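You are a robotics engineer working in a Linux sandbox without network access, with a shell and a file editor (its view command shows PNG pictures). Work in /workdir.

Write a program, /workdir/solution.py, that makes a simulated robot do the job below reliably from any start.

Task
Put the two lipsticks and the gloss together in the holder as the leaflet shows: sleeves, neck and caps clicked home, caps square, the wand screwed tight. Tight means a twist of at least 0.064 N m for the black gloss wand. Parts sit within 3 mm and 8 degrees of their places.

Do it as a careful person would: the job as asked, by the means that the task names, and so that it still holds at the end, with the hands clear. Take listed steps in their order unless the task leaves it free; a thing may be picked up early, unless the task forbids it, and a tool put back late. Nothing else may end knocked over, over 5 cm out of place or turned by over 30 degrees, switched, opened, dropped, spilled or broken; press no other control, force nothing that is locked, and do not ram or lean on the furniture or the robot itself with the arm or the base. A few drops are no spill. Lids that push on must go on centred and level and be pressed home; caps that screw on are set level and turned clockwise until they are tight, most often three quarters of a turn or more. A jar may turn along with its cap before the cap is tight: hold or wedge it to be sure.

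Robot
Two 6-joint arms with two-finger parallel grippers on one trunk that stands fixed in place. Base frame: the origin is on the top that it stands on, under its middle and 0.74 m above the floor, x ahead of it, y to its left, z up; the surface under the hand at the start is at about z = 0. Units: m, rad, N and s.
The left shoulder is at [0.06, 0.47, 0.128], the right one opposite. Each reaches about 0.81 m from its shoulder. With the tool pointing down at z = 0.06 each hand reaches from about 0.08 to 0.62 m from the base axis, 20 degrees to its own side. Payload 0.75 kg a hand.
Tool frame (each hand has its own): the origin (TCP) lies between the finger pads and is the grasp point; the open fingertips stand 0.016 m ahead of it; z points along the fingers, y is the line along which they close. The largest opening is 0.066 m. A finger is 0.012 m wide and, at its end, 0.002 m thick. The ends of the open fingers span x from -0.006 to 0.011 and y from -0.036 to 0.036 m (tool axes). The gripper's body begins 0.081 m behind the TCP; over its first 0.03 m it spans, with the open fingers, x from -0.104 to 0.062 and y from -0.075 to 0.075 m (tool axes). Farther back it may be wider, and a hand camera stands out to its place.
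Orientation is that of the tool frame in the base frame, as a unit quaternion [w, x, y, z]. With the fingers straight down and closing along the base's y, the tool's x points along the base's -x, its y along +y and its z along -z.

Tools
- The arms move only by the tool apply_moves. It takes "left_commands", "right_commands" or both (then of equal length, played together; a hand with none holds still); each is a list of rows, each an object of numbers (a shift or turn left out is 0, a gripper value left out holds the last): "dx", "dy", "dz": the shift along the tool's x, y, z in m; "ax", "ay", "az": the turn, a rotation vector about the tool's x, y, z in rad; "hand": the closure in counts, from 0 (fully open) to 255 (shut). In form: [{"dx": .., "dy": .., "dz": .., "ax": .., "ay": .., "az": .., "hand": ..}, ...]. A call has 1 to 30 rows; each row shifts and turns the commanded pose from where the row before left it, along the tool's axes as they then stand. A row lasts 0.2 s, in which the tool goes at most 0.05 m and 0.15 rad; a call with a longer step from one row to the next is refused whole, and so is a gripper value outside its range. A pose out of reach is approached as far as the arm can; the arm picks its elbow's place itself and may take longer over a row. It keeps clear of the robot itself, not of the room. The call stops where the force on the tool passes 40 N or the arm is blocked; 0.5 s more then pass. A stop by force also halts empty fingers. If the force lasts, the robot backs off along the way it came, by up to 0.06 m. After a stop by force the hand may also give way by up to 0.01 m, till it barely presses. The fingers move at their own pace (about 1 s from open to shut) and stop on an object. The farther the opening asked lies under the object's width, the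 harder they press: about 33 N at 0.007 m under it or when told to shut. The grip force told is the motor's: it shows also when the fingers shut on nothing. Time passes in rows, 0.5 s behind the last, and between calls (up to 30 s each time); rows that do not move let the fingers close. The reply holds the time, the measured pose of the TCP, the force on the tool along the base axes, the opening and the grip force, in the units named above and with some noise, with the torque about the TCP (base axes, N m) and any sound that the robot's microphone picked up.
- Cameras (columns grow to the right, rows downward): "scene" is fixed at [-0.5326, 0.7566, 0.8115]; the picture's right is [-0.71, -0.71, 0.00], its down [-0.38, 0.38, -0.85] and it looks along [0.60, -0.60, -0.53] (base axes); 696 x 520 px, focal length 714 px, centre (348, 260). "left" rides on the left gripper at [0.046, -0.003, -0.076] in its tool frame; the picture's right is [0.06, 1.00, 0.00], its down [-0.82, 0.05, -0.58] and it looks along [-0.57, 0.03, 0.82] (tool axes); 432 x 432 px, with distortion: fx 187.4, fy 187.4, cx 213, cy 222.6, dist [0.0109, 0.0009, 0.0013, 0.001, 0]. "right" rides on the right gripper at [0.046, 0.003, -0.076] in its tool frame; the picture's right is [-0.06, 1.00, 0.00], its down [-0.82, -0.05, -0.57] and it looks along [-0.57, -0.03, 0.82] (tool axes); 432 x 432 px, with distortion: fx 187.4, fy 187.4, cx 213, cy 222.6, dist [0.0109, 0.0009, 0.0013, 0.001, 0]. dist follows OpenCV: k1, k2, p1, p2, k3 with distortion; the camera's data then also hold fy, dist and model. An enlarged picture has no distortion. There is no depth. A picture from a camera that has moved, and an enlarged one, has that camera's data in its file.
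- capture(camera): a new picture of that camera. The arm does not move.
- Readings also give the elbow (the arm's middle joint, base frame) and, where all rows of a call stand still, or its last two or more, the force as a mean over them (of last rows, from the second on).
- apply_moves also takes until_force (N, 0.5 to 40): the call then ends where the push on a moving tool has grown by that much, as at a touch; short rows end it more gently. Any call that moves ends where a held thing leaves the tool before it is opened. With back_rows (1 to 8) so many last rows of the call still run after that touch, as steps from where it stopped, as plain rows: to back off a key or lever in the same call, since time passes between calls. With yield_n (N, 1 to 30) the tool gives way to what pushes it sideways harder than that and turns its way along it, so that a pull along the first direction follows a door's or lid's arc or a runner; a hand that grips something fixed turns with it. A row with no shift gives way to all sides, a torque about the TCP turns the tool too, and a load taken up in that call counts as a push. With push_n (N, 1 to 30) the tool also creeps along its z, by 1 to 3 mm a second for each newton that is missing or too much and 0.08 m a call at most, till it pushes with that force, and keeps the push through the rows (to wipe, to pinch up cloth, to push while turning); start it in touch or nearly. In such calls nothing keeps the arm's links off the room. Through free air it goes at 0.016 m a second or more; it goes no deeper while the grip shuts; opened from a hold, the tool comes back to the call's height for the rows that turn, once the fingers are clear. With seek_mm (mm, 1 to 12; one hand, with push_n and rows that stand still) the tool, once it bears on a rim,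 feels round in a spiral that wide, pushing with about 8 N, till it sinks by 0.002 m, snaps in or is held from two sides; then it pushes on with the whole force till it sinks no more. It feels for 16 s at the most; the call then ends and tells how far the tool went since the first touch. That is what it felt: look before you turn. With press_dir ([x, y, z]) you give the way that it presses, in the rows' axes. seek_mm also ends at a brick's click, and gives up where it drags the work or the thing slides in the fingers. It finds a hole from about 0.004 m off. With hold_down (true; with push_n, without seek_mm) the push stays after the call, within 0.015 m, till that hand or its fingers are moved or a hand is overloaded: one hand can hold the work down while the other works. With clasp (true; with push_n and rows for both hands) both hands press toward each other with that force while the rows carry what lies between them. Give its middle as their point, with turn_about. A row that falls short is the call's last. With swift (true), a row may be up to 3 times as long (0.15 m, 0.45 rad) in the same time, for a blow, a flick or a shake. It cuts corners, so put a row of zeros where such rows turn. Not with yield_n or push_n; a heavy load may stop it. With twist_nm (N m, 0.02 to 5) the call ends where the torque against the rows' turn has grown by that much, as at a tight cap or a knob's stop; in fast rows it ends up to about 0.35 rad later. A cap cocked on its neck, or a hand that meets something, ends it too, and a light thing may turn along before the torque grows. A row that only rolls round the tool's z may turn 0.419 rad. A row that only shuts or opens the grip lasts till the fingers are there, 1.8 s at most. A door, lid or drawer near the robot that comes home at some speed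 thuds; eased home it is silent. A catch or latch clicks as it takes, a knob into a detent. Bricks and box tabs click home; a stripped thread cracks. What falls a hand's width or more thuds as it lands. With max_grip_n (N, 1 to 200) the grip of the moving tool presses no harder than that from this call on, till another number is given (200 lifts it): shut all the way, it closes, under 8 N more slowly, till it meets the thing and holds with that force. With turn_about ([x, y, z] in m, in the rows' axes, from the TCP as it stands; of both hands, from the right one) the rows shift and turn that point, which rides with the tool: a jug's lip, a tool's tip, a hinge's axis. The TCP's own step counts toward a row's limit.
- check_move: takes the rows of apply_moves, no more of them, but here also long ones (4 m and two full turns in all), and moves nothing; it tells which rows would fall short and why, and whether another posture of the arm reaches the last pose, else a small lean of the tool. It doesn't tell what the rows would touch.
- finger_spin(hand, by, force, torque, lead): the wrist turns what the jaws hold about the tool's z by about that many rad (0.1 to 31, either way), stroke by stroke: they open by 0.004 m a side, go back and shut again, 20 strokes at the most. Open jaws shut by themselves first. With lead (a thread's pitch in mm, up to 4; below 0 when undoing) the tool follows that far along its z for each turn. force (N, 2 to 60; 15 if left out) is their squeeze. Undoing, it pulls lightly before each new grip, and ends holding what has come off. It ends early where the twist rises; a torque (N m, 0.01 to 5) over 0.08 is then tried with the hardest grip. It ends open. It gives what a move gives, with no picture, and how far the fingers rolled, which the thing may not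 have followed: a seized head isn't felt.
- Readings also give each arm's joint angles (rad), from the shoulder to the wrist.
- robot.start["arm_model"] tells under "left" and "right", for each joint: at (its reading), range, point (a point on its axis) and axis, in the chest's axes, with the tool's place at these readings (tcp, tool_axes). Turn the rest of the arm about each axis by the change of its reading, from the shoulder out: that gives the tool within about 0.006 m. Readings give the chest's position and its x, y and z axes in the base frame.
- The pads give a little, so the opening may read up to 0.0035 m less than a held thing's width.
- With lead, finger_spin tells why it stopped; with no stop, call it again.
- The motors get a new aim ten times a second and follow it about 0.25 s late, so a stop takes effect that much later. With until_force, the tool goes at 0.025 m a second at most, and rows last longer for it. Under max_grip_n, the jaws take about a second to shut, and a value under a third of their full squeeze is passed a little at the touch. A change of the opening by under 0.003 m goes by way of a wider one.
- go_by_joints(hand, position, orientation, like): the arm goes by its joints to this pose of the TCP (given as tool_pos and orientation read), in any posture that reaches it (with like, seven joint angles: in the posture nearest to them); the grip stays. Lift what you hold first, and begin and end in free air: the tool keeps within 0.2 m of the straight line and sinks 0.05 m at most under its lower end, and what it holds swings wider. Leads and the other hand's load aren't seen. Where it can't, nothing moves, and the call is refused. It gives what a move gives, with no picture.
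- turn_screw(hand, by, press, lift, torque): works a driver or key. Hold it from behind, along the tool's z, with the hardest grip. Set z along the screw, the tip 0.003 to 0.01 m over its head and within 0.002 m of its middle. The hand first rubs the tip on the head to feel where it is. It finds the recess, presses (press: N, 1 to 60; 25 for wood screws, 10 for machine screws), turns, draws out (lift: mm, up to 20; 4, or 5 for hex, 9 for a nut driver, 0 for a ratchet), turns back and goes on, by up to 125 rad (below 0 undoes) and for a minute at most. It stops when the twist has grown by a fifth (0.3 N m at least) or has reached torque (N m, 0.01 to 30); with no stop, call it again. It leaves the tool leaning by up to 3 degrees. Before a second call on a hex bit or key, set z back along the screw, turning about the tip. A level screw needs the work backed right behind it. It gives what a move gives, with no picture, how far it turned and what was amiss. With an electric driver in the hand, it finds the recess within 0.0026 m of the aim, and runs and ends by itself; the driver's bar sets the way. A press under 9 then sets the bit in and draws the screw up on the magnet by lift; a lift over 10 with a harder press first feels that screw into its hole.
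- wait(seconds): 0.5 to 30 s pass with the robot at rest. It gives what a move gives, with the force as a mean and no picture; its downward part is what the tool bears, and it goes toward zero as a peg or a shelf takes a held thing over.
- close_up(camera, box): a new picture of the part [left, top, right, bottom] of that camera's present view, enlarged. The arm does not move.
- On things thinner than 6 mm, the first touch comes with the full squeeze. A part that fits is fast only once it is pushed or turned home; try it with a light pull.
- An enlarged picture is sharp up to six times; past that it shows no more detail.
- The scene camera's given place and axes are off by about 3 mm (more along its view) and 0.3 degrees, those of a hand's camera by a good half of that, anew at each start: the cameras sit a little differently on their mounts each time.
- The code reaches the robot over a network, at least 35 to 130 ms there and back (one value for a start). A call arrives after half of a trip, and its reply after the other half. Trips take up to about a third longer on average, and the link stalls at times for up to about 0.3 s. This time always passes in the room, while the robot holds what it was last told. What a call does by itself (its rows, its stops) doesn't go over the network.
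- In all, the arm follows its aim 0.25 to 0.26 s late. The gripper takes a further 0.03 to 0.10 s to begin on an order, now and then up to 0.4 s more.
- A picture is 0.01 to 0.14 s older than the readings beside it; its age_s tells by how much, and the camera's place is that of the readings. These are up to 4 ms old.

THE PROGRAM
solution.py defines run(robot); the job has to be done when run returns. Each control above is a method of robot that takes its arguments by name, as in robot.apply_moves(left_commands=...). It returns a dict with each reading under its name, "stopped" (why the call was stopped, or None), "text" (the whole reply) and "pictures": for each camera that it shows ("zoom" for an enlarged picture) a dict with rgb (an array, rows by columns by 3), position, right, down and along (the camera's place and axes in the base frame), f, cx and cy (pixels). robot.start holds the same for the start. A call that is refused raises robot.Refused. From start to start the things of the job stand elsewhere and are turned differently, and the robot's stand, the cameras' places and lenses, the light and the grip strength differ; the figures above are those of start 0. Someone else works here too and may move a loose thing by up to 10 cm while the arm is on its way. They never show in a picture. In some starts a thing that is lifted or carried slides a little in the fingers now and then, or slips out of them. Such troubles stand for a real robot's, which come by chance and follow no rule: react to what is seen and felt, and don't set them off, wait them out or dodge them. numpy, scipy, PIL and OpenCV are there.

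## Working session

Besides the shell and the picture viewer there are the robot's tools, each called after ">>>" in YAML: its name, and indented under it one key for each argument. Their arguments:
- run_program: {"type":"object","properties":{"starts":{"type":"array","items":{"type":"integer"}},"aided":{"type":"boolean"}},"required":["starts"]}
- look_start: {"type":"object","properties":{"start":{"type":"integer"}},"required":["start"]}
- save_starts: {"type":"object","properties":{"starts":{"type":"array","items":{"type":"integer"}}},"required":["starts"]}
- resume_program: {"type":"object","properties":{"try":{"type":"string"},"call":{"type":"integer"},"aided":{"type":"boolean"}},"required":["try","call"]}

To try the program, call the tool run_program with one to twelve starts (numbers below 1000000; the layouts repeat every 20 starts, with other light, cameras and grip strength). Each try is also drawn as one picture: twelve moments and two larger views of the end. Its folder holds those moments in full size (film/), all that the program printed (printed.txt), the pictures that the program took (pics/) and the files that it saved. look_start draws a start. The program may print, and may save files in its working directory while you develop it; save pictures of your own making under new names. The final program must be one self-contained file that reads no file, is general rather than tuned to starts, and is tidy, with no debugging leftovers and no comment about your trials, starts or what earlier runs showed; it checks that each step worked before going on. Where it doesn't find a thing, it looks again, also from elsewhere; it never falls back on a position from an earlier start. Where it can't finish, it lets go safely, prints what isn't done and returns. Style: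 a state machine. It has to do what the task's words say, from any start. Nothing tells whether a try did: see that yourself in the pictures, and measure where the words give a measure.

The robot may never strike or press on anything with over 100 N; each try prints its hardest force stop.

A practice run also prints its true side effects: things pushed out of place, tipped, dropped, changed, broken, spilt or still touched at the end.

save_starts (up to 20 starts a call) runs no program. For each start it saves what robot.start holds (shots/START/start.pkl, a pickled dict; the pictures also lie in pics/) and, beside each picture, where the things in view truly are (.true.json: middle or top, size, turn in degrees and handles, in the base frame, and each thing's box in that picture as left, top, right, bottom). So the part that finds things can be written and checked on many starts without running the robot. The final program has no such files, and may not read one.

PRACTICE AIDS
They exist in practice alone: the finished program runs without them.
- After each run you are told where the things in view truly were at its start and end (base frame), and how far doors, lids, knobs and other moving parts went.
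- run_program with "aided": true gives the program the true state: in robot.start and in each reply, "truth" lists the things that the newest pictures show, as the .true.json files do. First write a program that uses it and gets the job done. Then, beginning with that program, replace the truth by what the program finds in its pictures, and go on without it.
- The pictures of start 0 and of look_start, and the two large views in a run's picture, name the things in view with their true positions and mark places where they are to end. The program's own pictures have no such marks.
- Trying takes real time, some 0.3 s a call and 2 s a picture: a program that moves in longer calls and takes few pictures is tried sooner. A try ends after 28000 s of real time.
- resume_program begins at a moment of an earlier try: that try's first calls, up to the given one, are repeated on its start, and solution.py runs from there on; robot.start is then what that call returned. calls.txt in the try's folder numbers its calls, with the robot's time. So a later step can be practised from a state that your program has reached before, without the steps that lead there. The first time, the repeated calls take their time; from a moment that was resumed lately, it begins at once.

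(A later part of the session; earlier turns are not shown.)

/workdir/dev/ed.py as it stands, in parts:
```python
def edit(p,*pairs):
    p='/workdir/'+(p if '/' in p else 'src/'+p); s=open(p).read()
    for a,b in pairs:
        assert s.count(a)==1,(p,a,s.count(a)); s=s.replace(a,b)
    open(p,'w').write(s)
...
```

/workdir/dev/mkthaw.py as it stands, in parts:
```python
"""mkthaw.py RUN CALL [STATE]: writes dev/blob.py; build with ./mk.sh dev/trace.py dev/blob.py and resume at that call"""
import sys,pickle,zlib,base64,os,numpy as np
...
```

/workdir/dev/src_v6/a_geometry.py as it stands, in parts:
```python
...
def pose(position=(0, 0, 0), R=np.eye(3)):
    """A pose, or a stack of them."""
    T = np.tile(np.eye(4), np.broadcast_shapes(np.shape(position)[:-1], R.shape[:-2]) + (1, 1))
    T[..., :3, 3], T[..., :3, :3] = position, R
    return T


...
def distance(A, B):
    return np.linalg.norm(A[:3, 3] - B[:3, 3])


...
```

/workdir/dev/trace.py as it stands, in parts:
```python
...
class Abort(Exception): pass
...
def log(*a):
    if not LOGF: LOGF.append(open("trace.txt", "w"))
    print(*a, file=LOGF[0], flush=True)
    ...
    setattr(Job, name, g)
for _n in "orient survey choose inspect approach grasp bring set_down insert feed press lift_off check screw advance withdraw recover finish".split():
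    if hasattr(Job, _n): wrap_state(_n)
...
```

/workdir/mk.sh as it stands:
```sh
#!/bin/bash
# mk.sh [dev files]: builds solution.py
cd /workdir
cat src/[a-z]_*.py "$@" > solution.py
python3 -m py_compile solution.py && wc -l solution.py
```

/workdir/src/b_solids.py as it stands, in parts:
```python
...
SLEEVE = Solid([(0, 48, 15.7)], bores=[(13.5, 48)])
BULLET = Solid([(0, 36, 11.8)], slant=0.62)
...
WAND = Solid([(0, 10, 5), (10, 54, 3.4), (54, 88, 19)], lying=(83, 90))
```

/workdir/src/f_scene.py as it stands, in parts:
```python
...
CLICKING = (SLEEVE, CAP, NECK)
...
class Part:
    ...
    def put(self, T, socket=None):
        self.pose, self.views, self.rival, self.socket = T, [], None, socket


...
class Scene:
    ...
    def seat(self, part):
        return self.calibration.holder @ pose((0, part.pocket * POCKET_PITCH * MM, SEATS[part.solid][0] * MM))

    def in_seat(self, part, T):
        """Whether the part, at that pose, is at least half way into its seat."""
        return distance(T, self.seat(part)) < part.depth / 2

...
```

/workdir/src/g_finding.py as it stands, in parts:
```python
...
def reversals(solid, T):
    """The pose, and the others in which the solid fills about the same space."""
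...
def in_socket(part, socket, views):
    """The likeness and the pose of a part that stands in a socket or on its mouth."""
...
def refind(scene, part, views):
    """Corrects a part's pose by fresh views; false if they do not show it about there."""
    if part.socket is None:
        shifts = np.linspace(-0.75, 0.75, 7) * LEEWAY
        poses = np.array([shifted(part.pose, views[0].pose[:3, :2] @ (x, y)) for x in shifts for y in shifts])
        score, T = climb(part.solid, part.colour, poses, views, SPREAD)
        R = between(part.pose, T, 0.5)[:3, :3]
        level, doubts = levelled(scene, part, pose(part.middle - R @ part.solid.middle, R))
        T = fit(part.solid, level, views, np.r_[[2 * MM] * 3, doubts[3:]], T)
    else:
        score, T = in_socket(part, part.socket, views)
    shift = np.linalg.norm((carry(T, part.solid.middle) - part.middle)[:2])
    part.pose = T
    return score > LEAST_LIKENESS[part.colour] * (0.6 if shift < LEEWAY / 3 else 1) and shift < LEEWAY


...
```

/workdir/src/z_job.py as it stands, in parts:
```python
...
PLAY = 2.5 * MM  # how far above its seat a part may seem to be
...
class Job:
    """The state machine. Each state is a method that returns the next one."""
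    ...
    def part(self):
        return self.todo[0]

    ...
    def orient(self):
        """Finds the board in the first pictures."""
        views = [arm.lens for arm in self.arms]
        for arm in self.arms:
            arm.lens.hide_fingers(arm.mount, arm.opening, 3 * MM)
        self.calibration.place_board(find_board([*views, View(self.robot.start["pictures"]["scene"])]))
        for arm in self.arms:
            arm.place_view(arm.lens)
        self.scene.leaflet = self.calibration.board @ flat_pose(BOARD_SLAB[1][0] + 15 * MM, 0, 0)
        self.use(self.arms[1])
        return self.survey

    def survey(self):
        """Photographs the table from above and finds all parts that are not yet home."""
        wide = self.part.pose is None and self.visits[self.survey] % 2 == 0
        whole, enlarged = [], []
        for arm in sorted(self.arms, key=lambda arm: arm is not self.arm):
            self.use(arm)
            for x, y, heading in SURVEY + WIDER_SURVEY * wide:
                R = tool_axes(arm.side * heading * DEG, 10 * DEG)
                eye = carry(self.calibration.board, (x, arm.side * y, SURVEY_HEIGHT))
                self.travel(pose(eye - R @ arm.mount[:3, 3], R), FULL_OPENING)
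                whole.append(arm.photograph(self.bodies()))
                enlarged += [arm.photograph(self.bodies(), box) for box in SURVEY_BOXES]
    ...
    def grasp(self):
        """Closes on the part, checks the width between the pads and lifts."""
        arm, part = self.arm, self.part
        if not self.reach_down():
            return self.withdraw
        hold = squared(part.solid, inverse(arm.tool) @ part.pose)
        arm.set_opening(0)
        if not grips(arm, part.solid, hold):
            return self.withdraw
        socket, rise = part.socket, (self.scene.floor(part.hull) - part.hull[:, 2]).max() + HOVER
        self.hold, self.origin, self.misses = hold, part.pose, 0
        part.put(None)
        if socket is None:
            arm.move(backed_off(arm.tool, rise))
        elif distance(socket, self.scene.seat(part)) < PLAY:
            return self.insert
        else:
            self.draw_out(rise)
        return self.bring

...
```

```bash
cd /workdir; awk '/^\[3[0-9][0-9] |^\[4[0-9][0-9] /{p=1} /^\[5[0-9][0-9] /{p=0} p' runs/053_start569/trace.txt | grep -v -E "travel|settle|move " | sed -n '1,200p' | cut -c1-200
```

```text
[303 t461] check gloss tube
     refind True score 0.69 shift [ 0.1 -0.5  0.5] [287.7 -70.1  51.5] tilt 1 | true tilt 0 err [ 0.3 -0.5  0.5] yaw err -2 true 0.0 agree [ 0 95 98] [50 84  0]
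[309 t465] advance gloss tube
[309 t465] choose gold sleeve
     pick left c0.0 pad [412.2 267.2  42.3] hd -30 tilt 0 roll 0 op 28 cpu 1
[309 t465] approach gold sleeve
     refind True score 0.55 shift [ 1.2 -1.  -0.9] [413.4 266.2  24.4] tilt 0 | true tilt 0 err [ 1.4 -0.7  0.4] agree [ 20   0 100]
     this way by 46
[316 t480] grasp gold sleeve
     width 14.8
[323 t488] bring gold sleeve
     DROP False gold sleeve [400.4 203.1 125.2]
   #325 apply_moves stopped: None heard: thud
[326 t492] recover gold sleeve
[329 t496] survey gold sleeve
     gold sleeve [431.9 182.6  12.7] tilt 80 | true tilt 100 err [ 0.6 -0.4  0.7] margin 38  
     silver sleeve [404.3  47.2  32.7] tilt 0 | true tilt 0 err [0.5 0.3 0.7] margin 131  
     garnet bullet [440.9  22.1  18.8] tilt 0 | true tilt 0 err [-0.1  0.1  0.8] margin 26  
     petal bullet [378.3 -85.1  26.5] tilt 0 | true tilt 0 err [-0.1  0.   0.5] margin 49  
     garnet cap [392.7 105.7  34. ] tilt 0 | true tilt 0 err [ 0.1 -0.1 -0. ] yaw err 2 true 44.0 margin 176  
     petal cap [187.7 119.   34.1] tilt 0 | true tilt 0 err [0.1 0.  0.1] yaw err 1 true 32.0 margin 234  
     wiper neck [433.3 -18.1  11.5] tilt 0 | true tilt 0 err [ 0.2 -0.1  0.5] margin 46  
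     gloss wand [ 378.1 -226.1   60.1] tilt 0 | true tilt 0 err [0.1 0.1 0.1] margin 0  socket
     leaflet [169.1  -0.1   0. ] board [297.1 -11.5   4.  287.3 -11.6   4.5] cpu 37
[375 t552] choose gold sleeve
     pick left c0.5 pad [424.3 188.8  14.7] hd -38 tilt 25 roll -5 op 28 cpu 1
[375 t552] approach gold sleeve
     refind True score 0.50 shift [ 1.7 -0.1  1.9] [433.6 182.5  14.6] tilt 79 | true tilt 100 err [ 2.3 -0.5  2.6] <<< agree [  0   0 100]
     this way by 23
[382 t598] grasp gold sleeve
     width 14.6
[386 t603] bring gold sleeve
     to left c5.1 pad [216.6 218.4  41.8] hd 30 tilt -54 roll -0 op 24 | hold d[-0.2  0.1  0.9] r[-0.   1.2 -0. ]
     held [214.4 220.5  48.5] tilt 2 | true tilt 179 err [ 2.3 -2.6  1.5] <<<
[390 t608] set_down gold sleeve
         level -3.0 [ 0.7 -0.6  1.1] [0.4, 4.4, 16.8]
[396 t615] choose gold sleeve
     pick left c0.0 pad [216.2 218.2  49. ] hd -66 tilt 0 roll -0 op 28 cpu 1
[396 t615] approach gold sleeve
     refind True score 0.43 shift [-1.   1.6 -0.1] [215.2 219.8  31.9] tilt 0 | true tilt 180 err [-0.  -0.4 -0.1] agree [ 40   0 100]
     this way by 41
[401 t622] grasp gold sleeve
     width 14.6
[406 t628] bring gold sleeve
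     to left c0.2 pad [288.8  46.8  65.1] hd -170 tilt -0 roll 0 op 24 | hold d[-1.  -0.1 -0.1] r[ 0.2 -0.2  0. ]
     held [285.7  47.5  79.3] tilt 0 | true tilt 179 err [-0.2  0.1 -0.7]
[410 t634] insert gold sleeve
         level 15.0 [ 0.7 -1.3 15.7] [1.6, -2.3, 6.1]
         level 10.5 [ 0.4 -0.9 10.2] [-0.1, -1.2, 3.2]
         level 6.0 [ 0.3 -0.9  8.5] [1.2, -0.1, 4.9]
         level 1.5 [ 0.4 -0.6  1.8] [1.2, -0.9, 5.4]
         level -3.0 [ 0.6 -0.5 -1.8] [3.8, -4.1, 10.1]
[416 t639] press gold sleeve
         press [ 0.7 -0.7 -1.9] [2.3, -3.2, 12.1]
         press [ 0.6 -0.7 -2. ] [-3.2, 5.5, 13.0]
         press [-0.2 -1.3 -2.2] [3.0, -4.3, 19.3]
         press [-0.8 -0.9 -3.1] [3.2, -5.1, 21.9]
         press [-2.4 -0.6 -5.9] [4.1, -6.8, 21.9]
         press [-3.2  0.2 -7.9] [2.6, -2.2, 19.2]
[422 t644] check gold sleeve
     refind True score 0.43 shift [-0.4  0.3 -0. ] [286.6  46.7  48. ] tilt 0 | true tilt 180 err [-0.2  0.3 -0. ] agree [  0  79 100] [81 86  0]
[428 t647] choose gold sleeve
     pick left c0.0 pad [286.7  46.7  65. ] hd -93 tilt 0 roll -0 op 28 cpu 1
[428 t647] approach gold sleeve
     refind True score 0.47 shift [ 0.1 -0.   0. ] [286.7  46.6  48. ] tilt 0 | true tilt 180 err [-0.2  0.2  0. ] agree [ 0 93 91]
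[433 t653] grasp gold sleeve
     width 14.5
[438 t659] insert gold sleeve
         level 1.5 [0.1 0.1 2. ] [1.5, -2.4, 4.7]
         level -3.0 [-0.   0.  -0.4] [2.6, -5.7, 11.1]
[441 t661] press gold sleeve
         press [ 0.2 -0.3 -0.5] [2.9, -5.5, 15.5]
         press [-0.  -0.5 -0.5] [0.2, 2.8, 13.7]
         press [-0.4 -1.  -1. ] [3.3, -4.3, 20.9]
         press [-0.5 -0.8 -2. ] [1.7, 1.1, 18.9]
         press [-0.8  0.7 -5.8] [5.2, -5.8, 21.5]
         press [ -0.9   2.1 -11.3] [4.7, -1.5, 19.0]
[447 t666] check gold sleeve
     refind True score 0.52 shift [-0.8  0.2 -0. ] [286.3  46.6  48. ] tilt 0 | true tilt 180 err [ 0.4  0.2 -0. ] agree [ 0 99 83] [82 87  0]
[453 t669] choose gold sleeve
     pick left c0.0 pad [286.2  46.6  65. ] hd -97 tilt 0 roll 0 op 28 cpu 1
[453 t669] approach gold sleeve
     refind True score 0.46 shift [0.  0.1 0. ] [286.3  46.7  48. ] tilt 0 | true tilt 180 err [ 0.4  0.3 -0. ] agree [ 0 99 90]
[456 t671] grasp gold sleeve
     width 14.4
[460 t676] insert gold sleeve
         level 1.5 [0.3 0.1 1.9] [2.2, -1.7, 4.3]
         level -3.0 [-0.4  0.4 -2.7] [-1.2, 2.4, 5.9]
[463 t678] press gold sleeve
         press [-0.  -0.4 -3.2] [4.8, -6.8, 14.5]
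         press [ 0.2 -0.5 -3.2] [4.4, -6.0, 15.9]
         press [-0.1 -0.5 -4. ] [1.9, -1.3, 17.0]
         press [-0.5 -0.5 -4.5] [5.5, -5.9, 21.0]
         press [-0.7  0.8 -5.3] [5.0, -5.2, 21.7]
         press [-0.6  1.7 -7.9] [6.6, -5.6, 22.3]
[469 t683] check gold sleeve
     refind True score 0.52 shift [-0.7 -0.  -0.1] [286.4  46.4  47.9] tilt 0 | true tilt 180 err [ 0.5 -0.1 -0.1] agree [ 0 96 92] [82 85  0]
[475 t686] choose gold sleeve
     pick left c0.0 pad [286.3  46.4  64.9] hd -92 tilt 0 roll 0 op 28 cpu 1
[475 t686] approach gold sleeve
     refind True score 0.46 shift [0.  0.1 0.3] [286.4  46.5  48.2] tilt 0 | true tilt 180 err [0.5 0.  0.2] agree [ 0 94 91]
[478 t689] grasp gold sleeve
     width 14.5
[482 t693] insert gold sleeve
         level 6.0 [-0.3  0.1  3.9] [-0.8, 4.1, 1.3]
         level 1.5 [ 0.1 -0.4  0.7] [-1.8, 5.0, 3.6]
         level -3.0 [ 0.9 -1.1 -0.2] [3.8, -7.2, 14.6]
[490 t700] press gold sleeve
         press [ 0.9 -1.  -0.5] [0.5, 1.6, 11.0]
         press [ 0.6 -1.  -1. ] [3.5, -6.5, 19.2]
         press [ 0.2 -0.5 -2.9] [2.1, -0.5, 16.4]
         press [-0.3 -0.1 -3.9] [0.3, 3.2, 18.3]
         press [-0.5  0.6 -4.9] [5.4, -3.9, 22.7]
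         press [ -0.8   2.1 -10.6] [7.0, -7.0, 22.5]
[496 t704] check gold sleeve
     refind True score 0.53 shift [-0.5  0.2 -0.1] [286.5  46.6  47.9] tilt 0 | true tilt 180 err [ 0.7  0.2 -0.1] agree [ 0 95 94] [83 87  0]
```

```bash
cd /workdir; for r in runs/05[12]*; do awk '/^\[.*\] (insert|press|check) .*(sleeve)/{p=1; print; next} /^\[/{p=0} p' $r/trace.txt | grep -E "^\[|level|press|heard|seek" | tail -12 | cut -c1-100; echo; done | head -90; grep -c "press " runs/05[0-3]*/trace.txt
```

```text
   #161 apply_moves stopped: None heard: snap
         level -3.0 [ 0.3 -0.3 -0.3] [0.6, -1.8, 9.1]
[161 t236] press gold sleeve
[161 t236] check gold sleeve
[185 t269] insert silver sleeve
         level 15.0 [-0.3 -0.8 12.5] [2.0, 3.7, 4.3]
         level 10.5 [-0.   0.1  8.9] [8.0, 14.0, 0.9]
         level 6.0 [-0.   0.2  4.9] [1.3, 2.4, 2.2]
   #193 apply_moves stopped: None heard: snap
         level 1.5 [-0.2 -0.1  1.1] [-0.4, -0.7, 6.4]
[193 t278] press silver sleeve
[193 t278] check silver sleeve

         level -3.0 [0.2 0.5 0.4] [-1.6, 0.4, 6.5]
[176 t266] press gold sleeve
[176 t266] check gold sleeve
[199 t304] insert silver sleeve
         level 15.0 [-0.5  0.7 14.4] [0.3, -1.0, 4.0]
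         level 10.5 [-0.2  0.9 10.9] [1.5, 1.7, 4.3]
         level 6.0 [0.4 1.6 8.2] [2.3, 2.7, 6.7]
         level 1.5 [0.1 0.4 0.8] [-4.7, -6.7, 1.8]
   #206 apply_moves stopped: None heard: snap
         level -3.0 [ 0.2  0.6 -0.2] [11.9, 14.3, -1.6]
[206 t311] press silver sleeve
[206 t311] check silver sleeve

[179 t268] press gold sleeve
[179 t268] check gold sleeve
[201 t299] insert silver sleeve
         level 19.5 [ 0.1  1.8 22.6] [2.1, 3.7, 4.3]
         level 15.0 [ 0.3  1.2 15.9] [-0.8, 0.7, 6.2]
         level 10.5 [ 0.5  1.1 10.3] [0.5, 2.9, 4.7]
         level 6.0 [0.5 1.  8. ] [1.0, 3.2, 6.1]
         level 1.5 [0.7 0.8 0.9] [1.8, 2.7, 6.8]
   #211 apply_moves stopped: None heard: snap
         level -3.0 [ 1.1  0.8 -0.4] [0.4, 2.0, 12.8]
[211 t308] press silver sleeve
[211 t308] check silver sleeve

         level -3.0 [ 1.2 -0.7 -0.6] [0.7, -0.2, 6.7]
[151 t215] press gold sleeve
[151 t215] check gold sleeve
[171 t236] insert silver sleeve
         level 15.0 [ 0.3  0.2 16.6] [1.0, -1.3, 3.6]
         level 10.5 [ 0.6 -0.6 13.4] [2.3, -4.1, 4.2]
         level 6.0 [ 0.3 -0.5  8.2] [0.9, -2.4, 4.5]
         level 1.5 [ 0.4 -0.8  3.7] [0.6, -1.1, 4.3]
   #181 apply_moves stopped: None heard: snap
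         level -3.0 [ 0.6 -0.3  0. ] [1.6, -2.0, 8.6]
[181 t245] press silver sleeve
[181 t245] check silver sleeve

[199 t312] press gold sleeve
[199 t312] check gold sleeve
[222 t343] insert silver sleeve
         level 19.5 [ 0.5 -1.7 20.8] [0.7, -2.7, -0.9]
         level 15.0 [ 0.7 -2.3 17.1] [1.3, -3.7, 7.0]
         level 10.5 [ 1.3 -1.8 11.5] [1.2, -2.6, 4.5]
         level 6.0 [ 1.  -1.   5.7] [1.9, -3.0, 5.6]
         level 1.5 [ 0.5 -0.8  1.4] [-0.2, 1.3, 2.8]
   #234 apply_moves stopped: None heard: snap
         level -3.0 [ 1.1 -0.7 -0.1] [6.4, -10.4, 12.7]
[234 t354] press silver sleeve
[234 t354] check silver sleeve

[149 t200] press gold sleeve
[149 t200] check gold sleeve
[172 t222] insert silver sleeve
         level 19.5 [-0.2 -0.4 19.8] [13.4, -26.5, 2.7]
         level 15.0 [-0.3  0.4 15. ] [13.3, -26.1, 2.5]
         level 10.5 [0.6 0.7 9.5] [2.3, -4.9, 1.4]
         level 6.0 [-0.3  0.4  4. ] [-0.4, 4.2, -0.6]
         level 1.5 [ 0.1 -0.2  1. ] [5.1, -9.3, 7.6]
   #181 apply_moves stopped: None heard: snap
         level -3.0 [ 0.7 -1.3 -0.3] [7.9, -15.1, 16.2]
[181 t230] press silver sleeve
[181 t230] check silver sleeve

         level -3.0 [-0.  -0.3 -0.5] [1.1, -1.4, 10.3]
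[215 t327] press gold sleeve
[215 t327] check gold sleeve
[233 t345] insert silver sleeve
         level 15.0 [-0.2  0.3 17. ] [2.9, -6.8, 3.1]
         level 10.5 [-0.5 -0.3 10.1] [1.0, -2.6, 3.6]
         level 6.0 [-0.5 -0.2  7. ] [0.9, -2.8, 3.0]
         level 1.5 [-0.2 -0.3  2.3] [-1.8, 3.0, 2.2]
   #239 apply_moves stopped: None heard: snap
         level -3.0 [ 0.3 -0.5 -0. ] [3.9, -7.3, 13.9]
[239 t351] press silver sleeve
[239 t351] check silver sleeve
runs/050_start503/trace.txt:6
runs/050_start506/trace.txt:6
runs/050_start515/trace.txt:6
runs/050_start516/trace.txt:7
runs/050_start535/trace.txt:6
runs/050_start536/trace.txt:6
runs/051_start540/trace.txt:11
runs/051_start541/trace.txt:6
runs/051_start544/trace.txt:7
runs/051_start545/trace.txt:7
runs/051_start555/trace.txt:8
runs/051_start556/trace.txt:9
runs/052_start562/trace.txt:5
runs/052_start567/trace.txt:6
runs/052_start572/trace.txt:6
runs/052_start574/trace.txt:7
runs/052_start578/trace.txt:5
runs/052_start579/trace.txt:10
runs/053_start568/trace.txt:5
runs/053_start569/trace.txt:84
runs/053_start570/trace.txt:1
runs/053_start571/trace.txt:10
runs/053_start573/trace.txt:7
runs/053_start577/trace.txt:7
```

```bash
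cd /workdir/dev; python3 - <<'E'
from ed import *
edit('z_job.py',
("""        elif distance(socket, self.scene.seat(part)) < PLAY:
            return self.insert
""","""        elif self.scene.in_seat(part, socket) and self.origin[2, 2] > 0:
            return self.insert
"""),
("""            return self.survey
        elif part.solid in CLICKING or part.pose[2, 3] > seat[2, 3] + PLAY:
            return self.choose
        return self.screw if part.solid is WAND else self.advance
""","""            return self.survey
        elif part.solid is SLEEVE and self.visits[self.check] % 2 == 0:
            return self.turn_over
        elif part.solid in CLICKING or part.pose[2, 3] > seat[2, 3] + PLAY:
            return self.choose
        return self.screw if part.solid is WAND else self.advance

    def turn_over(self):
        \"\"\"Takes a sleeve that will not click to be upside down; its two ends look much alike.\"\"\"
        self.part.put(reversals(SLEEVE, self.part.pose)[1], self.part.socket)
        self.part.certainty = np.inf
        return self.choose
"""))
edit('g_finding.py',
("""        score, T = in_socket(part, part.socket, views)
    shift""","""        score, T = in_socket(part, part.socket, views)
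        T = T if part.pose[2, 2] > 0 else reversals(part.solid, T)[1]
    shift"""))
edit('dev/trace.py',("press lift_off check screw","press lift_off check turn_over screw"))
E
cd /workdir; python3 dev/mkthaw.py 053_start569 406; ./mk.sh dev/trace.py dev/blob.py; grep -n -E "^\s*40[4-7]\b" runs/053_start569/calls.txt | head; cat dev/thawed.py
```

```text
bring gold sleeve
2324 solution.py
404:404 626.0 s apply_moves
405:405 627.0 s apply_moves
406:406 628.1 s apply_moves
407:407 633.7 s apply_moves
from lib import *
class R0:
    def __init__(s,start): s.start=start; s.Refused=Exception; s.truth={}
def job_at(run,call,state=None):
    C=pickle.load(open(f'/workdir/runs/{run}/calls.pkl','rb')); S=pickle.load(open(f'/workdir/runs/{run}/snaps.pkl','rb'))
    S=[s for s in S if s['call']==call and (state is None or s['state']==state)][-1]
    job=Job(R0(C['start']))
    cal = job.calibration; cal.x, cal.covariance, cal.greens = S["x"], S["P"], S["greens"]; job.scene.leaflet, job.scene.clutter = S["leaflet"], (S["clutter"][0], S["clutter"][1].astype(float))
    for p in job.scene.parts: p.pose, p.rival, p.socket, p.certainty = (*S["parts"][p.name], 0)[:4]
    job.todo = [p for p in job.scene.parts if p.name in S["todo"]]; arms = {a.name: a for a in job.arms}
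    for a in job.arms: a.q, a.aim, a.trim, a.opening, a.failures = S["arms"][a.name]
    job.arm = arms[S["arm"]]; job.move = Move(S["move"][0], arms.get(S["move"][1]), *S["move"][2:]); job.sounds[:] = S["sounds"]; vars(job).update(S["plain"])
    return job
def descr(m):
    if m is None or m.arm is None: return "NO MOVE"
    R = m.tool[:3, :3]; hd = np.arctan2(-R[0, 1], R[1, 1]); tilt = np.arcsin(np.clip(R[:, 2] @ about_z(hd)[:, 0], -1, 1))
    return f"{m.arm.name} c{m.cost:.1f} pad {carry(m.tool, PAD) / MM} hd {hd / DEG:.0f} tilt {tilt / DEG:.0f} roll {np.arcsin(R[2, 1]) / DEG:.0f} op {m.opening / MM:.0f}"
```

>>> resume_program:
  try: "053_start569"
  call: 406
  aided: true

```text
start 569: the program ran to its end; ended at 1407 s after 470 calls; force stops 1, the hardest at 40 N; side effects: garnet sleeve on the floor; picture: runs/054_start569/film.png
truly, at the start (base frame, m): garnet lipstick case middle [0.188, 0.07, 0.02], turned -36.0 degrees; garnet lipstick bullet middle [0.444, 0.023, 0.018], turned 106.0 degrees; petal lipstick case middle [0.383, -0.012, 0.02], turned -32.0 degrees; petal lipstick bullet middle [0.381, -0.084, 0.026], turned 132.0 degrees; coral gloss tube middle [0.365, -0.273, 0.041], turned 158.0 degrees; gold twist sleeve middle [0.416, 0.268, 0.024], turned 42.0 degrees; garnet lipstick cap middle [0.396, 0.107, 0.034], turned -46.0 degrees; silver twist sleeve middle [0.407, 0.048, 0.032], turned -87.0 degrees; petal lipstick cap middle [0.191, 0.121, 0.034], turned 122.0 degrees; white wiper neck middle [0.436, -0.017, 0.011], turned -164.0 degrees; black gloss wand middle [0.38, -0.225, 0.06], turned 90.0 degrees; steel lipstick holder middle [0.29, -0.01, 0.019], turned -90.0 degrees; green work board middle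 [0.3, -0.01, 0.035], turned -90.0 degrees; lip set leaflet middle [0.565, -0.01, 0.133], turned -90.0 degrees; white wash cloth middle [0.255, -0.442, 0.019]
truly, at the end (base frame, m): garnet lipstick case middle [0.29, 0.048, 0.034], turned 90.0 degrees; garnet lipstick bullet middle [0.444, 0.023, 0.018], turned 106.0 degrees; petal lipstick case middle [0.406, 0.025, 0.019], turned -23.0 degrees; petal lipstick bullet middle [0.381, -0.084, 0.026], turned 132.0 degrees; coral gloss tube middle [0.29, -0.068, 0.051], turned 90.0 degrees; gold twist sleeve middle [-0.26, -0.202, -0.732], turned -103.0 degrees; garnet lipstick cap middle [0.396, 0.107, 0.034], turned -46.0 degrees; silver twist sleeve middle [0.407, 0.048, 0.032], turned -87.0 degrees; petal lipstick cap middle [0.191, 0.121, 0.034], turned 122.0 degrees; white wiper neck middle [0.436, -0.017, 0.011], turned -164.0 degrees; black gloss wand middle [0.38, -0.225, 0.06], turned 90.0 degrees; white wash cloth middle [0.255, -0.442, 0.019]; steel lipstick holder middle [0.29, -0.01, 0.019], turned -90.0 degrees; green work board middle [0.3, -0.01, 0.035], turned -90.0 degrees; lip set leaflet middle [0.565, -0.01, 0.133], turned -90.0 degrees
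Interrupted: stopped in row 1 (left hand): the force on the tool passed its limit at 40 N (the readings are from after the stop); the commanded pose is now the measured one
abort
```

```bash
cd /workdir; grep -v -E "travel|settle|move " runs/054_start569/trace.txt | sed -n '1,130p' | cut -c1-200
```

```text
[0 t0] bring gold sleeve
     to left c0.2 pad [287.9  46.6  65.2] hd -170 tilt -0 roll 0 op 24 | hold d[0. 0. 0.] r[0. 0. 0.]
     held [287.2  47.2  80.1] tilt 0 | true tilt 90 err [-152.1 -148.9   72.1] <<<
[4 t636] recover gold sleeve
[7 t641] survey gold sleeve
     gold sleeve [439.9 196.    8.5] tilt 90 | true tilt 90 err [ 0.7 -0.1  0.5] margin 19 rival 
     silver sleeve [403.9  47.   32.7] tilt 0 | true tilt 0 err [0.1 0.  0.7] margin 126  
     garnet bullet [441.   22.1  18.8] tilt 0 | true tilt 0 err [0.  0.  0.8] margin 26  
     petal bullet [378.3 -85.2  26.7] tilt 0 | true tilt 0 err [-0.1 -0.   0.7] margin 48  
     garnet cap [392.7 105.8  33.9] tilt 0 | true tilt 0 err [ 0.1 -0.1 -0.1] yaw err 2 true 44.0 margin 168  
     petal cap [187.5 119.   34.3] tilt 0 | true tilt 0 err [-0.  -0.1  0.3] yaw err 1 true 32.0 margin 235  
     wiper neck [433.4 -18.1  11.5] tilt 0 | true tilt 0 err [ 0.3 -0.2  0.5] margin 58  
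     gloss wand [ 378.1 -226.1   60. ] tilt 0 | true tilt 0 err [ 0.1  0.1 -0. ] margin 0  socket
     leaflet [169.2  -0.    0. ] board [297.1 -11.5   4.1 287.3 -11.5   4.6] cpu 42
[53 t700] choose gold sleeve
[53 t700] inspect gold sleeve
     refind True score 0.75 shift [ 0.4  1.  -0.8] [440.3 197.    7.8] tilt 90 | true tilt 90 err [ 1.1  0.9 -0.2] agree [5 0 0]
     [439.9 196.2   8.3] tilt 90 | true tilt 90 err [0.7 0.  0.3] margin 1
[60 t751] choose gold sleeve
[60 t751] inspect gold sleeve
     refind True score 0.65 shift [ 0.6  0.6 -1. ] [440.5 196.8   7.3] tilt 90 | true tilt 90 err [ 1.3  0.6 -0.7] agree [0 0 0]
     [439.8 196.2   8.2] tilt 90 | true tilt 90 err [0.6 0.1 0.2] margin 19
[63 t753] choose gold sleeve
[63 t753] inspect gold sleeve
     refind True score 0.76 shift [ 0.3 -1.2 -0.6] [440.1 195.1   7.6] tilt 90 | true tilt 90 err [ 0.9 -1.1 -0.4] agree [40  0  0]
     [439.8 196.3   8.2] tilt 90 | true tilt 90 err [0.6 0.1 0.2] margin 28
[67 t763] choose gold sleeve
[67 t763] inspect gold sleeve
     refind True score 0.66 shift [ 0.6  0.7 -0.8] [440.4 197.    7.4] tilt 90 | true tilt 90 err [ 1.2  0.7 -0.6] agree [0 0 0]
     [439.8 196.2   8.1] tilt 90 | true tilt 90 err [0.6 0.  0.1] margin 47
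[71 t773] choose gold sleeve
     pick left c0.2 pad [445.3 187.9   7.3] hd -56 tilt 15 roll -1 op 28 cpu 1
[71 t773] approach gold sleeve
     refind True score 0.79 shift [ 0.3 -1.1 -0.4] [440.1 195.1   7.7] tilt 90 | true tilt 90 err [ 0.9 -1.1 -0.3] agree [ 25   0 100]
     this way by -19
[77 t785] grasp gold sleeve
     width 14.8
[84 t792] bring gold sleeve
     to left c9.8 pad [145.2 -54.2   4.1] hd 45 tilt 17 roll 0 op 24 | hold d[-0.2  0.2 -4.4] r[0.1 2.  0.2]
     held [136.9 -62.6  30.8] tilt 92 | true tilt 90 err [ 0.6 -0.6  0.8]
[89 t801] set_down gold sleeve
         level -3.0 [ 0.7  0.3 -1.1] [0.9, -6.9, 10.1]
[96 t808] choose gold sleeve
     pick left c3.2 pad [144.1 -54.7  11.1] hd -135 tilt 55 roll 5 op 28 cpu 1
[96 t808] approach gold sleeve
     refind True score 0.36 shift [ 0.6  0.5 -1.2] [137.9 -61.5   6.6] tilt 90 | true tilt 90 err [ 0.6 -0.4 -1.4] agree [  0   0 100]
     this way by 20
[102 t823] grasp gold sleeve
     width 14.7
[108 t830] bring gold sleeve
     to left c3.4 pad [286.4  45.3  59.2] hd -120 tilt -36 roll -0 op 24 | hold d[-3.  -0.  -0.8] r[-0.  -1.2 -0. ]
     held [286.6  45.   77.4] tilt 1 | true tilt 0 err [ 1.8 -0.5 -1.6]
[112 t836] insert gold sleeve
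         level 19.5 [ 0.4 -0.5 21.6] [8.1, -9.5, 11.2]
         level 15.0 [ 0.7 -1.2 19.3] [6.0, -5.5, 10.1]
         level 10.5 [ 0.9 -1.7 17.1] [8.1, -15.4, 17.2]
   #121 apply_moves stopped: stopped in row 5 (left hand): it sank and bears again, or is held from two sides; the commanded pose is now the measured one heard: None
     seek -1 8 s [10.6 -1.8  8.8] ["left joints allow a turn about the tool's z of: [2.094, -3.84]", 'the left tool went since the first touch: [0.0087, -0.0005, -0.008]']
[121 t851] lift_off gold sleeve
         out 4.5 [-0.7  0.5  2.3] [-0.5, 1.4, -5.5]
         out 9.0 [-0.6 -0.6  6.2] [0.0, -0.1, -6.3]
         out 13.5 [-0.9 -0.1 10.8] [-1.0, -0.5, -6.0]
         out 18.0 [-1.2  0.6 15.7] [0.6, 0.7, -6.3]
         out 22.5 [-1.2  0.2 17.4] [2.2, -6.9, -4.2]
[127 t856] bring gold sleeve
     to left c3.7 pad [286.2  45.4  59.2] hd -130 tilt -36 roll -0 op 24 | hold d[13.2 -0.   1.9] r[ 0.1 19.2  0. ]
     held [288.7  48.7  81.3] tilt 19 | true tilt 21 err [ 0.9 -0.8  1.3]
[131 t858] bring gold sleeve
     to left c1.1 pad [288.6  43.8  56.5] hd -60 tilt -15 roll 0 op 24 | hold d[ 0.8 -0.   1. ] r[-0.   1.4 -0. ]
     held [286.4  47.4  80.8] tilt 1 | true tilt 1 err [ 0.6 -0.2  0.8]
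[135 t862] insert gold sleeve
         level 19.5 [ 0.1 -0.1 23.6] [6.4, -13.0, 28.3]
         level 15.0 [ 0.1 -0.1 17.3] [1.7, -3.9, 22.3]
         level 10.5 [-0.   0.5 12.3] [1.4, -6.0, 22.7]
         level 6.0 [-0.1  0.4  9.6] [3.4, -5.2, 23.7]
         level 1.5 [0.3 0.3 4.9] [1.4, -4.4, 23.2]
         level -3.0 [0.3 0.2 0.9] [1.6, -4.4, 23.6]
[147 t872] press gold sleeve
         press [ 0.4  0.4 -4.8] [1.8, -5.8, 21.7]
         press [-0.2  0.2 -5.9] [0.8, -2.4, 25.1]
         press [-0.6 -0.  -6.8] [3.4, -5.7, 31.8]
   #151 apply_moves stopped: stopped in row 1 (left hand): the force on the tool passed its limit at 40 N (the readings are from after the stop); the commanded pose is now the measured one heard: None
[151 t876] recover gold sleeve
[152 t877] check gold sleeve
     refind False score -0.11 shift [0.8 0.6 1.7] [287.7  47.2  49.7] tilt 0 | true tilt 90 err [252.7  53.7  41.7] <<< agree [ 0 75 94] [81 85  0]
[158 t880] survey gold sleeve
   #160 apply_moves stopped: None heard: thud
   #161 apply_moves stopped: None heard: thud
     gold sleeve NONE | true tilt 90 at [-262.2 -205.8 -732. ] margin 20  
     silver sleeve [403.9  47.   32.8] tilt 0 | true tilt 0 err [ 0.2 -0.1  0.8] margin 129  
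     garnet bullet [441.2  22.   18.7] tilt 0 | true tilt 0 err [ 0.4 -0.1  0.7] margin 26  
     petal bullet [378.3 -85.1  26.7] tilt 0 | true tilt 0 err [-0.  -0.   0.7] margin 57  
     garnet cap [392.6 105.9  34. ] tilt 0 | true tilt 0 err [ 0.1 -0.1  0. ] yaw err 2 true 44.0 margin 167  
     petal cap [187.4 119.1  33.8] tilt 0 | true tilt 0 err [ 0.  -0.  -0.2] yaw err 1 true 32.0 margin 235  
     wiper neck [433.6 -18.2  11.6] tilt 0 | true tilt 0 err [ 0.6 -0.3  0.6] margin 49  
     gloss wand [ 378. -226.   60.] tilt 0 | true tilt 0 err [0.1 0.1 0. ] margin 0  socket
     leaflet [169.6  -0.1   0. ] board [297.  -11.4   4.2 287.2 -11.5   4.8] cpu 36
[204 t938] choose gold sleeve
[204 t938] survey gold sleeve
     gold sleeve NONE | true tilt 90 at [-262.2 -205.8 -732. ] margin 20  
     silver sleeve [403.9  47.   32.7] tilt 0 | true tilt 0 err [ 0.2 -0.1  0.7] margin 125  
     garnet bullet [441.1  22.1  18.9] tilt 0 | true tilt 0 err [ 0.3 -0.1  0.9] margin 29  
     petal bullet [378.2 -85.1  26.5] tilt 0 | true tilt 0 err [-0.  -0.   0.5] margin 48  
     garnet cap [392.6 105.9  34. ] tilt 0 | true tilt 0 err [ 0.1 -0.1  0. ] yaw err 2 true 44.0 margin 180  
     petal cap [187.5 119.1  33.8] tilt 0 | true tilt 0 err [ 0.  -0.1 -0.2] yaw err 1 true 32.0 margin 238  
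     wiper neck [433.6 -18.1  11.6] tilt 0 | true tilt 0 err [ 0.6 -0.3  0.6] margin 53  
     gloss wand [ 377.9 -226.    60.1] tilt 0 | true tilt 0 err [0.1 0.1 0.1] margin 0  socket
     leaflet [169.5  -0.1   0. ] board [297.  -11.4   4.2 287.2 -11.4   4.8] cpu 36
[248 t1019] choose gold sleeve
[248 t1019] survey gold sleeve
     gold sleeve NONE | true tilt 90 at [-262.2 -205.7 -732. ] margin 20  
     silver sleeve [403.9  47.1  32.9] tilt 0 | true tilt 0 err [ 0.2 -0.   0.9] margin 126  
     garnet bullet [441.2  22.2  18.7] tilt 0 | true tilt 0 err [ 0.3 -0.2  0.7] margin 28  
     petal bullet [378.2 -85.   26.9] tilt 0 | true tilt 0 err [-0.  -0.1  0.9] margin 41  
     garnet cap [392.8 105.9  33.8] tilt 0 | true tilt 0 err [ 0.3 -0.2 -0.2] yaw err 2 true 44.0 margin 180  
     petal cap [187.4 119.2  33.9] tilt 0 | true tilt 0 err [-0.   0.  -0.1] yaw err 1 true 32.0 margin 297  
     wiper neck [433.6 -18.   11.6] tilt 0 | true tilt 0 err [ 0.6 -0.3  0.6] margin 65  
     gloss wand [ 377.9 -225.8   59.9] tilt 0 | true tilt 0 err [-0.   0.2 -0.1] margin 0  socket
     leaflet [169.2  -0.1   0. ] board [297.  -11.3   4.3 287.1 -11.4   4.9] cpu 63
[325 t1136] choose gold sleeve
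[325 t1136] survey gold sleeve
     gold sleeve NONE | true tilt 90 at [-262.2 -205.7 -732. ] margin 20  
     silver sleeve [403.8  47.1  32.7] tilt 0 | true tilt 0 err [ 0.1 -0.   0.7] margin 127  
     garnet bullet [441.1  22.2  18.7] tilt 0 | true tilt 0 err [ 0.3 -0.1  0.7] margin 30  
     petal bullet [378.2 -84.9  26.8] tilt 0 | true tilt 0 err [-0.   0.   0.8] margin 37  
     garnet cap [392.6 105.9  34. ] tilt 0 | true tilt 0 err [ 0.1 -0.2 -0. ] yaw err 2 true 44.0 margin 176  
     petal cap [187.4 119.2  34. ] tilt 0 | true tilt 0 err [ 0.1 -0.1  0. ] yaw err 1 true 32.0 margin 232  
     wiper neck [433.5 -17.9  11.7] tilt 0 | true tilt 0 err [ 0.5 -0.2  0.7] margin 52  
     gloss wand [ 377.9 -225.9   60. ] tilt 0 | true tilt 0 err [ 0.1  0.1 -0. ] margin 0  socket
     leaflet [169.5  -0.2   0. ] board [296.9 -11.3   4.3 287.1 -11.3   4.9] cpu 35
```

View /workdir/runs/054_start569/film.png

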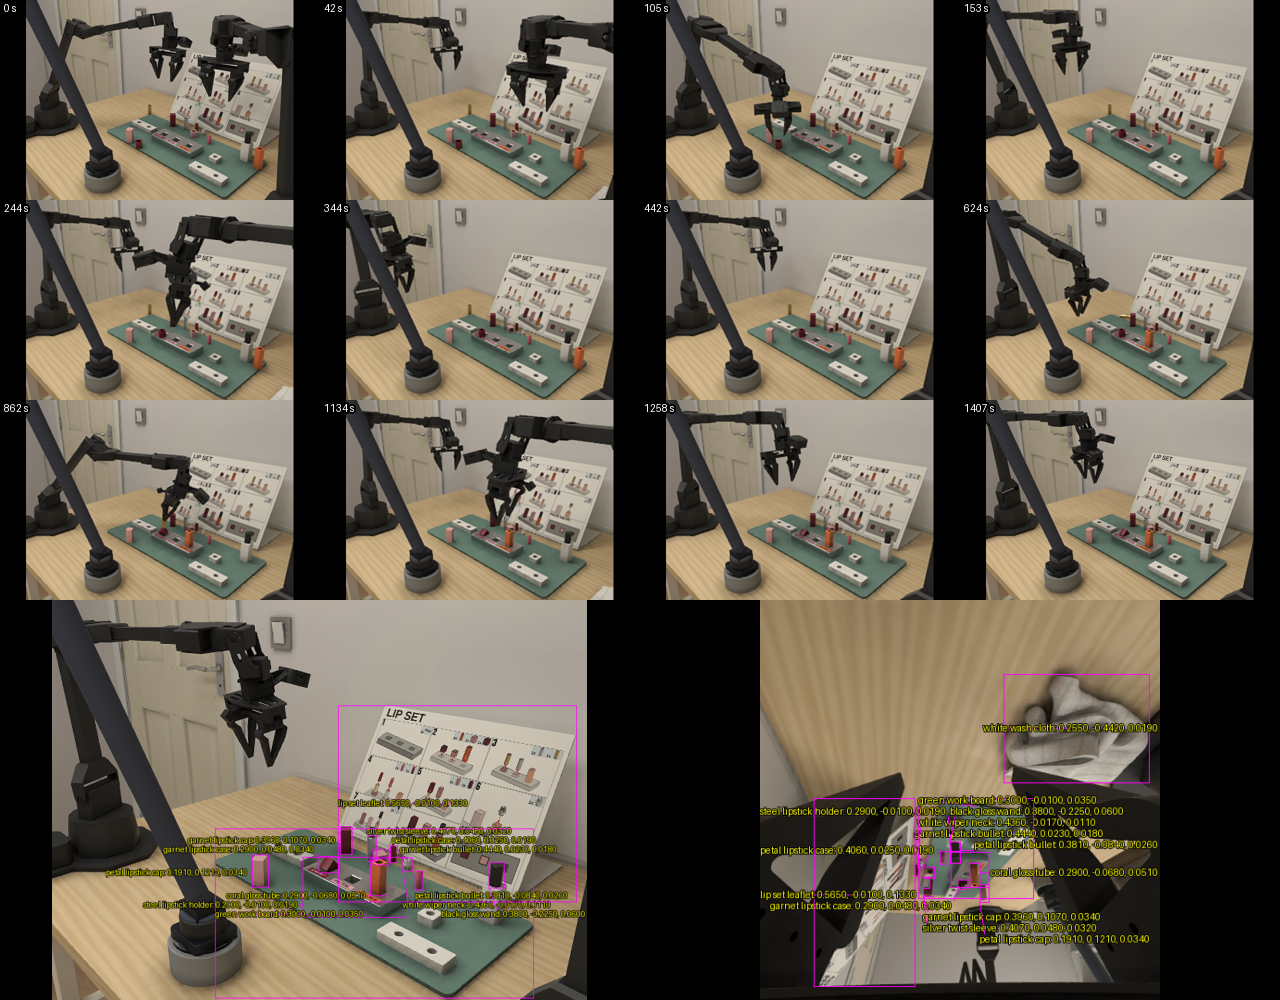

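```bash
cd /workdir; cat > dev/exp_flip.py <<'E'


# ---- dev: a sleeve believed the wrong way round
_choose = Job.choose
FLIPPED = []
def choose(job):
    if job.todo and job.part.solid is BULLET: raise Abort()
    if job.todo and job.part.solid is SLEEVE and not FLIPPED and job.part.pose is not None:
        lying = [p for p in job.todo if p.solid is SLEEVE and abs(p.pose[2, 2]) < 0.5]
        if not lying or job.part is lying[0]:
            if job.part.rival is None:
                FLIPPED.append(1); job.part.put(reversals(SLEEVE, job.part.pose)[1]); job.part.certainty = np.inf; log("     FLIP False")
    return _choose(job)
choose.__name__ = "choose"
Job.choose = choose
E
./mk.sh dev/trace.py dev/exp_flip.py
```

```text
2337 solution.py
```

>>> run_program:
  starts: [601,612,608,610]
  aided: true

```text
start 601: the program ran to its end; ended at 398 s after 305 calls; force stops 0; side effects: none; picture: runs/055_start601/film.png
truly, at the start (base frame, m): garnet lipstick case middle [0.384, -0.122, 0.02], turned 41.0 degrees; garnet lipstick bullet middle [0.398, 0.02, 0.026], turned 17.0 degrees; petal lipstick case middle [0.367, -0.074, 0.02], turned 85.0 degrees; petal lipstick bullet middle [0.131, -0.061, 0.018], turned 179.0 degrees; coral gloss tube middle [0.131, -0.28, 0.01], turned 12.0 degrees; gold twist sleeve middle [0.242, 0.225, 0.024], turned -130.0 degrees; garnet lipstick cap middle [0.439, 0.064, 0.026], turned 46.0 degrees; silver twist sleeve middle [0.145, -0.123, 0.008], turned -90.0 degrees; petal lipstick cap middle [0.221, 0.018, 0.034], turned -160.0 degrees; white wiper neck middle [0.321, -0.368, 0.011], turned 6.0 degrees; black gloss wand middle [0.38, -0.275, 0.06], turned 90.0 degrees; steel lipstick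 holder middle [0.29, -0.06, 0.019], turned -90.0 degrees; green work board middle [0.3, -0.06, 0.035], turned -90.0 degrees; lip set leaflet middle [0.565, -0.06, 0.133], turned -90.0 degrees; white wash cloth middle [0.255, -0.492, 0.019]
truly, at the end (base frame, m): garnet lipstick case middle [0.29, -0.002, 0.03], turned 0.0 degrees; garnet lipstick bullet middle [0.398, 0.02, 0.026], turned 17.0 degrees; petal lipstick case middle [0.29, -0.06, 0.03], turned 0.0 degrees; petal lipstick bullet middle [0.131, -0.061, 0.018], turned 179.0 degrees; coral gloss tube middle [0.29, -0.118, 0.051], turned -90.0 degrees; gold twist sleeve middle [0.29, -0.002, 0.048], turned -83.0 degrees; garnet lipstick cap middle [0.439, 0.064, 0.026], turned 46.0 degrees; silver twist sleeve middle [0.29, -0.06, 0.048], turned 104.0 degrees; petal lipstick cap middle [0.221, 0.018, 0.034], turned -160.0 degrees; white wiper neck middle [0.321, -0.368, 0.011], turned 6.0 degrees; black gloss wand middle [0.38, -0.275, 0.06], turned 90.0 degrees; steel lipstick holder middle [0.29, -0.06, 0.019], turned -90.0 degrees; green work board middle [0.3, -0.06, 0.035], turned -90.0 degrees; white wash cloth middle [0.255, -0.492, 0.019]; lip set leaflet middle [0.565, -0.06, 0.133], turned -90.0 degrees
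abort

start 612: the program ran to its end; ended at 518 s after 358 calls; force stops 0; side effects: none; picture: runs/055_start612/film.png
truly, at the start (base frame, m): garnet lipstick case middle [0.161, -0.11, 0.011], turned -66.0 degrees; garnet lipstick bullet middle [0.362, -0.08, 0.026], turned -10.0 degrees; petal lipstick case middle [0.374, -0.008, 0.02], turned -29.0 degrees; petal lipstick bullet middle [0.187, 0.07, 0.026], turned -175.0 degrees; coral gloss tube middle [0.152, -0.223, 0.033], turned -18.0 degrees; gold twist sleeve middle [0.281, 0.272, 0.024], turned -73.0 degrees; garnet lipstick cap middle [0.207, 0.033, 0.034], turned -151.0 degrees; silver twist sleeve middle [0.152, -0.06, 0.008], turned 90.0 degrees; petal lipstick cap middle [0.406, 0.158, 0.034], turned -127.0 degrees; white wiper neck middle [0.126, -0.12, 0.011], turned -114.0 degrees; black gloss wand middle [0.38, -0.225, 0.06], turned 90.0 degrees; steel lipstick holder middle [0.29, -0.01, 0.019], turned -90.0 degrees; green work board middle [0.3, -0.01, 0.035], turned -90.0 degrees; lip set leaflet middle [0.543, -0.045, 0.133], turned -93.0 degrees; white wash cloth middle [0.255, -0.442, 0.019]
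truly, at the end (base frame, m): garnet lipstick case middle [0.29, 0.048, 0.03], turned -180.0 degrees; garnet lipstick bullet middle [0.362, -0.08, 0.026], turned -10.0 degrees; petal lipstick case middle [0.29, -0.01, 0.03], turned -90.0 degrees; petal lipstick bullet middle [0.187, 0.07, 0.026], turned -175.0 degrees; coral gloss tube middle [0.29, -0.068, 0.051], turned -90.0 degrees; gold twist sleeve middle [0.29, 0.048, 0.048], turned -47.0 degrees; garnet lipstick cap middle [0.207, 0.033, 0.034], turned -151.0 degrees; silver twist sleeve middle [0.29, -0.01, 0.048], turned -36.0 degrees; petal lipstick cap middle [0.406, 0.158, 0.034], turned -127.0 degrees; white wiper neck middle [0.126, -0.12, 0.011], turned -114.0 degrees; black gloss wand middle [0.38, -0.225, 0.06], turned 90.0 degrees; steel lipstick holder middle [0.29, -0.01, 0.019], turned -90.0 degrees; green work board middle [0.3, -0.01, 0.035], turned -90.0 degrees; lip set leaflet middle [0.543, -0.045, 0.133], turned -93.0 degrees; white wash cloth middle [0.255, -0.442, 0.019]
abort

start 608: the program ran to its end; ended at 507 s after 383 calls; force stops 0; side effects: none; picture: runs/055_start608/film.png
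truly, at the start (base frame, m): garnet lipstick case middle [0.26, 0.247, 0.02], turned 140.0 degrees; garnet lipstick bullet middle [0.481, -0.023, 0.018], turned 65.0 degrees; petal lipstick case middle [0.399, 0.196, 0.02], turned -55.0 degrees; petal lipstick bullet middle [0.439, -0.297, 0.018], turned 9.0 degrees; coral gloss tube middle [0.272, 0.08, 0.041], turned 8.0 degrees; gold twist sleeve middle [0.219, 0.133, 0.024], turned 55.0 degrees; garnet lipstick cap middle [0.422, 0.056, 0.034], turned -90.0 degrees; silver twist sleeve middle [0.177, -0.028, 0.024], turned 155.0 degrees; petal lipstick cap middle [0.312, 0.179, 0.034], turned 136.0 degrees; white wiper neck middle [0.303, -0.242, 0.019], turned 173.0 degrees; black gloss wand middle [0.43, -0.225, 0.06], turned 90.0 degrees; steel lipstick holder middle [0.34, -0.01, 0.019], turned -90.0 degrees; green work board middle [0.35, -0.01, 0.035], turned -90.0 degrees; lip set leaflet middle [0.613, -0.032, 0.133], turned -91.0 degrees; white wash cloth middle [0.305, -0.442, 0.019]
truly, at the end (base frame, m): garnet lipstick case middle [0.34, 0.048, 0.034], turned 180.0 degrees; garnet lipstick bullet middle [0.481, -0.023, 0.018], turned 65.0 degrees; petal lipstick case middle [0.34, -0.01, 0.03], turned 0.0 degrees; petal lipstick bullet middle [0.439, -0.297, 0.018], turned 9.0 degrees; coral gloss tube middle [0.34, -0.068, 0.051], turned -91.0 degrees; gold twist sleeve middle [0.43, 0.149, 0.032], turned 120.0 degrees; garnet lipstick cap middle [0.422, 0.056, 0.034], turned -90.0 degrees; silver twist sleeve middle [0.177, -0.028, 0.024], turned 155.0 degrees; petal lipstick cap middle [0.312, 0.179, 0.034], turned 136.0 degrees; white wiper neck middle [0.303, -0.242, 0.019], turned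 173.0 degrees; black gloss wand middle [0.43, -0.225, 0.06], turned 90.0 degrees; white wash cloth middle [0.305, -0.442, 0.019]; lilac tray middle [0.44, -0.705, 0.018], turned -90.0 degrees
Not done: gold sleeve, silver sleeve, garnet bullet, petal bullet, garnet cap, petal cap, wiper neck, gloss wand.

start 610: the program ran to its end; ended at 489 s after 404 calls; force stops 0; side effects: none; picture: runs/055_start610/film.png
truly, at the start (base frame, m): garnet lipstick case middle [0.472, 0.279, 0.012], turned -175.0 degrees; garnet lipstick bullet middle [0.482, -0.048, 0.018], turned 113.0 degrees; petal lipstick case middle [0.339, 0.302, 0.012], turned 52.0 degrees; petal lipstick bullet middle [0.192, -0.186, 0.018], turned -33.0 degrees; coral gloss tube middle [0.486, -0.253, 0.033], turned 106.0 degrees; gold twist sleeve middle [0.415, -0.038, 0.032], turned 28.0 degrees; garnet lipstick cap middle [0.261, -0.075, 0.034], turned 99.0 degrees; silver twist sleeve middle [0.482, 0.181, 0.024], turned 74.0 degrees; petal lipstick cap middle [0.214, 0.219, 0.026], turned -69.0 degrees; white wiper neck middle [0.491, -0.146, 0.011], turned -144.0 degrees; black gloss wand middle [0.43, -0.225, 0.06], turned 90.0 degrees; lilac tray middle [0.44, -0.705, 0.018], turned -90.0 degrees; steel lipstick holder middle [0.34, -0.01, 0.019], turned -90.0 degrees; white tray middle [0.125, -0.662, 0.018], turned -90.0 degrees; green work board middle [0.35, -0.01, 0.035], turned -90.0 degrees; white wash cloth middle [0.305, -0.442, 0.019]
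truly, at the end (base frame, m): garnet lipstick case middle [0.34, 0.048, 0.03], turned -180.0 degrees; garnet lipstick bullet middle [0.482, -0.048, 0.018], turned 113.0 degrees; petal lipstick case middle [0.34, -0.01, 0.03], turned 90.0 degrees; petal lipstick bullet middle [0.192, -0.186, 0.018], turned -33.0 degrees; coral gloss tube middle [0.34, -0.068, 0.051], turned 90.0 degrees; gold twist sleeve middle [0.34, 0.048, 0.048], turned 174.0 degrees; garnet lipstick cap middle [0.261, -0.075, 0.034], turned 99.0 degrees; silver twist sleeve middle [0.34, -0.01, 0.048], turned 114.0 degrees; petal lipstick cap middle [0.214, 0.219, 0.026], turned -69.0 degrees; white wiper neck middle [0.491, -0.146, 0.011], turned -144.0 degrees; black gloss wand middle [0.43, -0.225, 0.06], turned 90.0 degrees; steel lipstick holder middle [0.34, -0.01, 0.019], turned -90.0 degrees; green work board middle [0.35, -0.01, 0.035], turned -90.0 degrees; white wash cloth middle [0.305, -0.442, 0.019]; lip set leaflet middle [0.615, -0.01, 0.133], turned -90.0 degrees
abort
```

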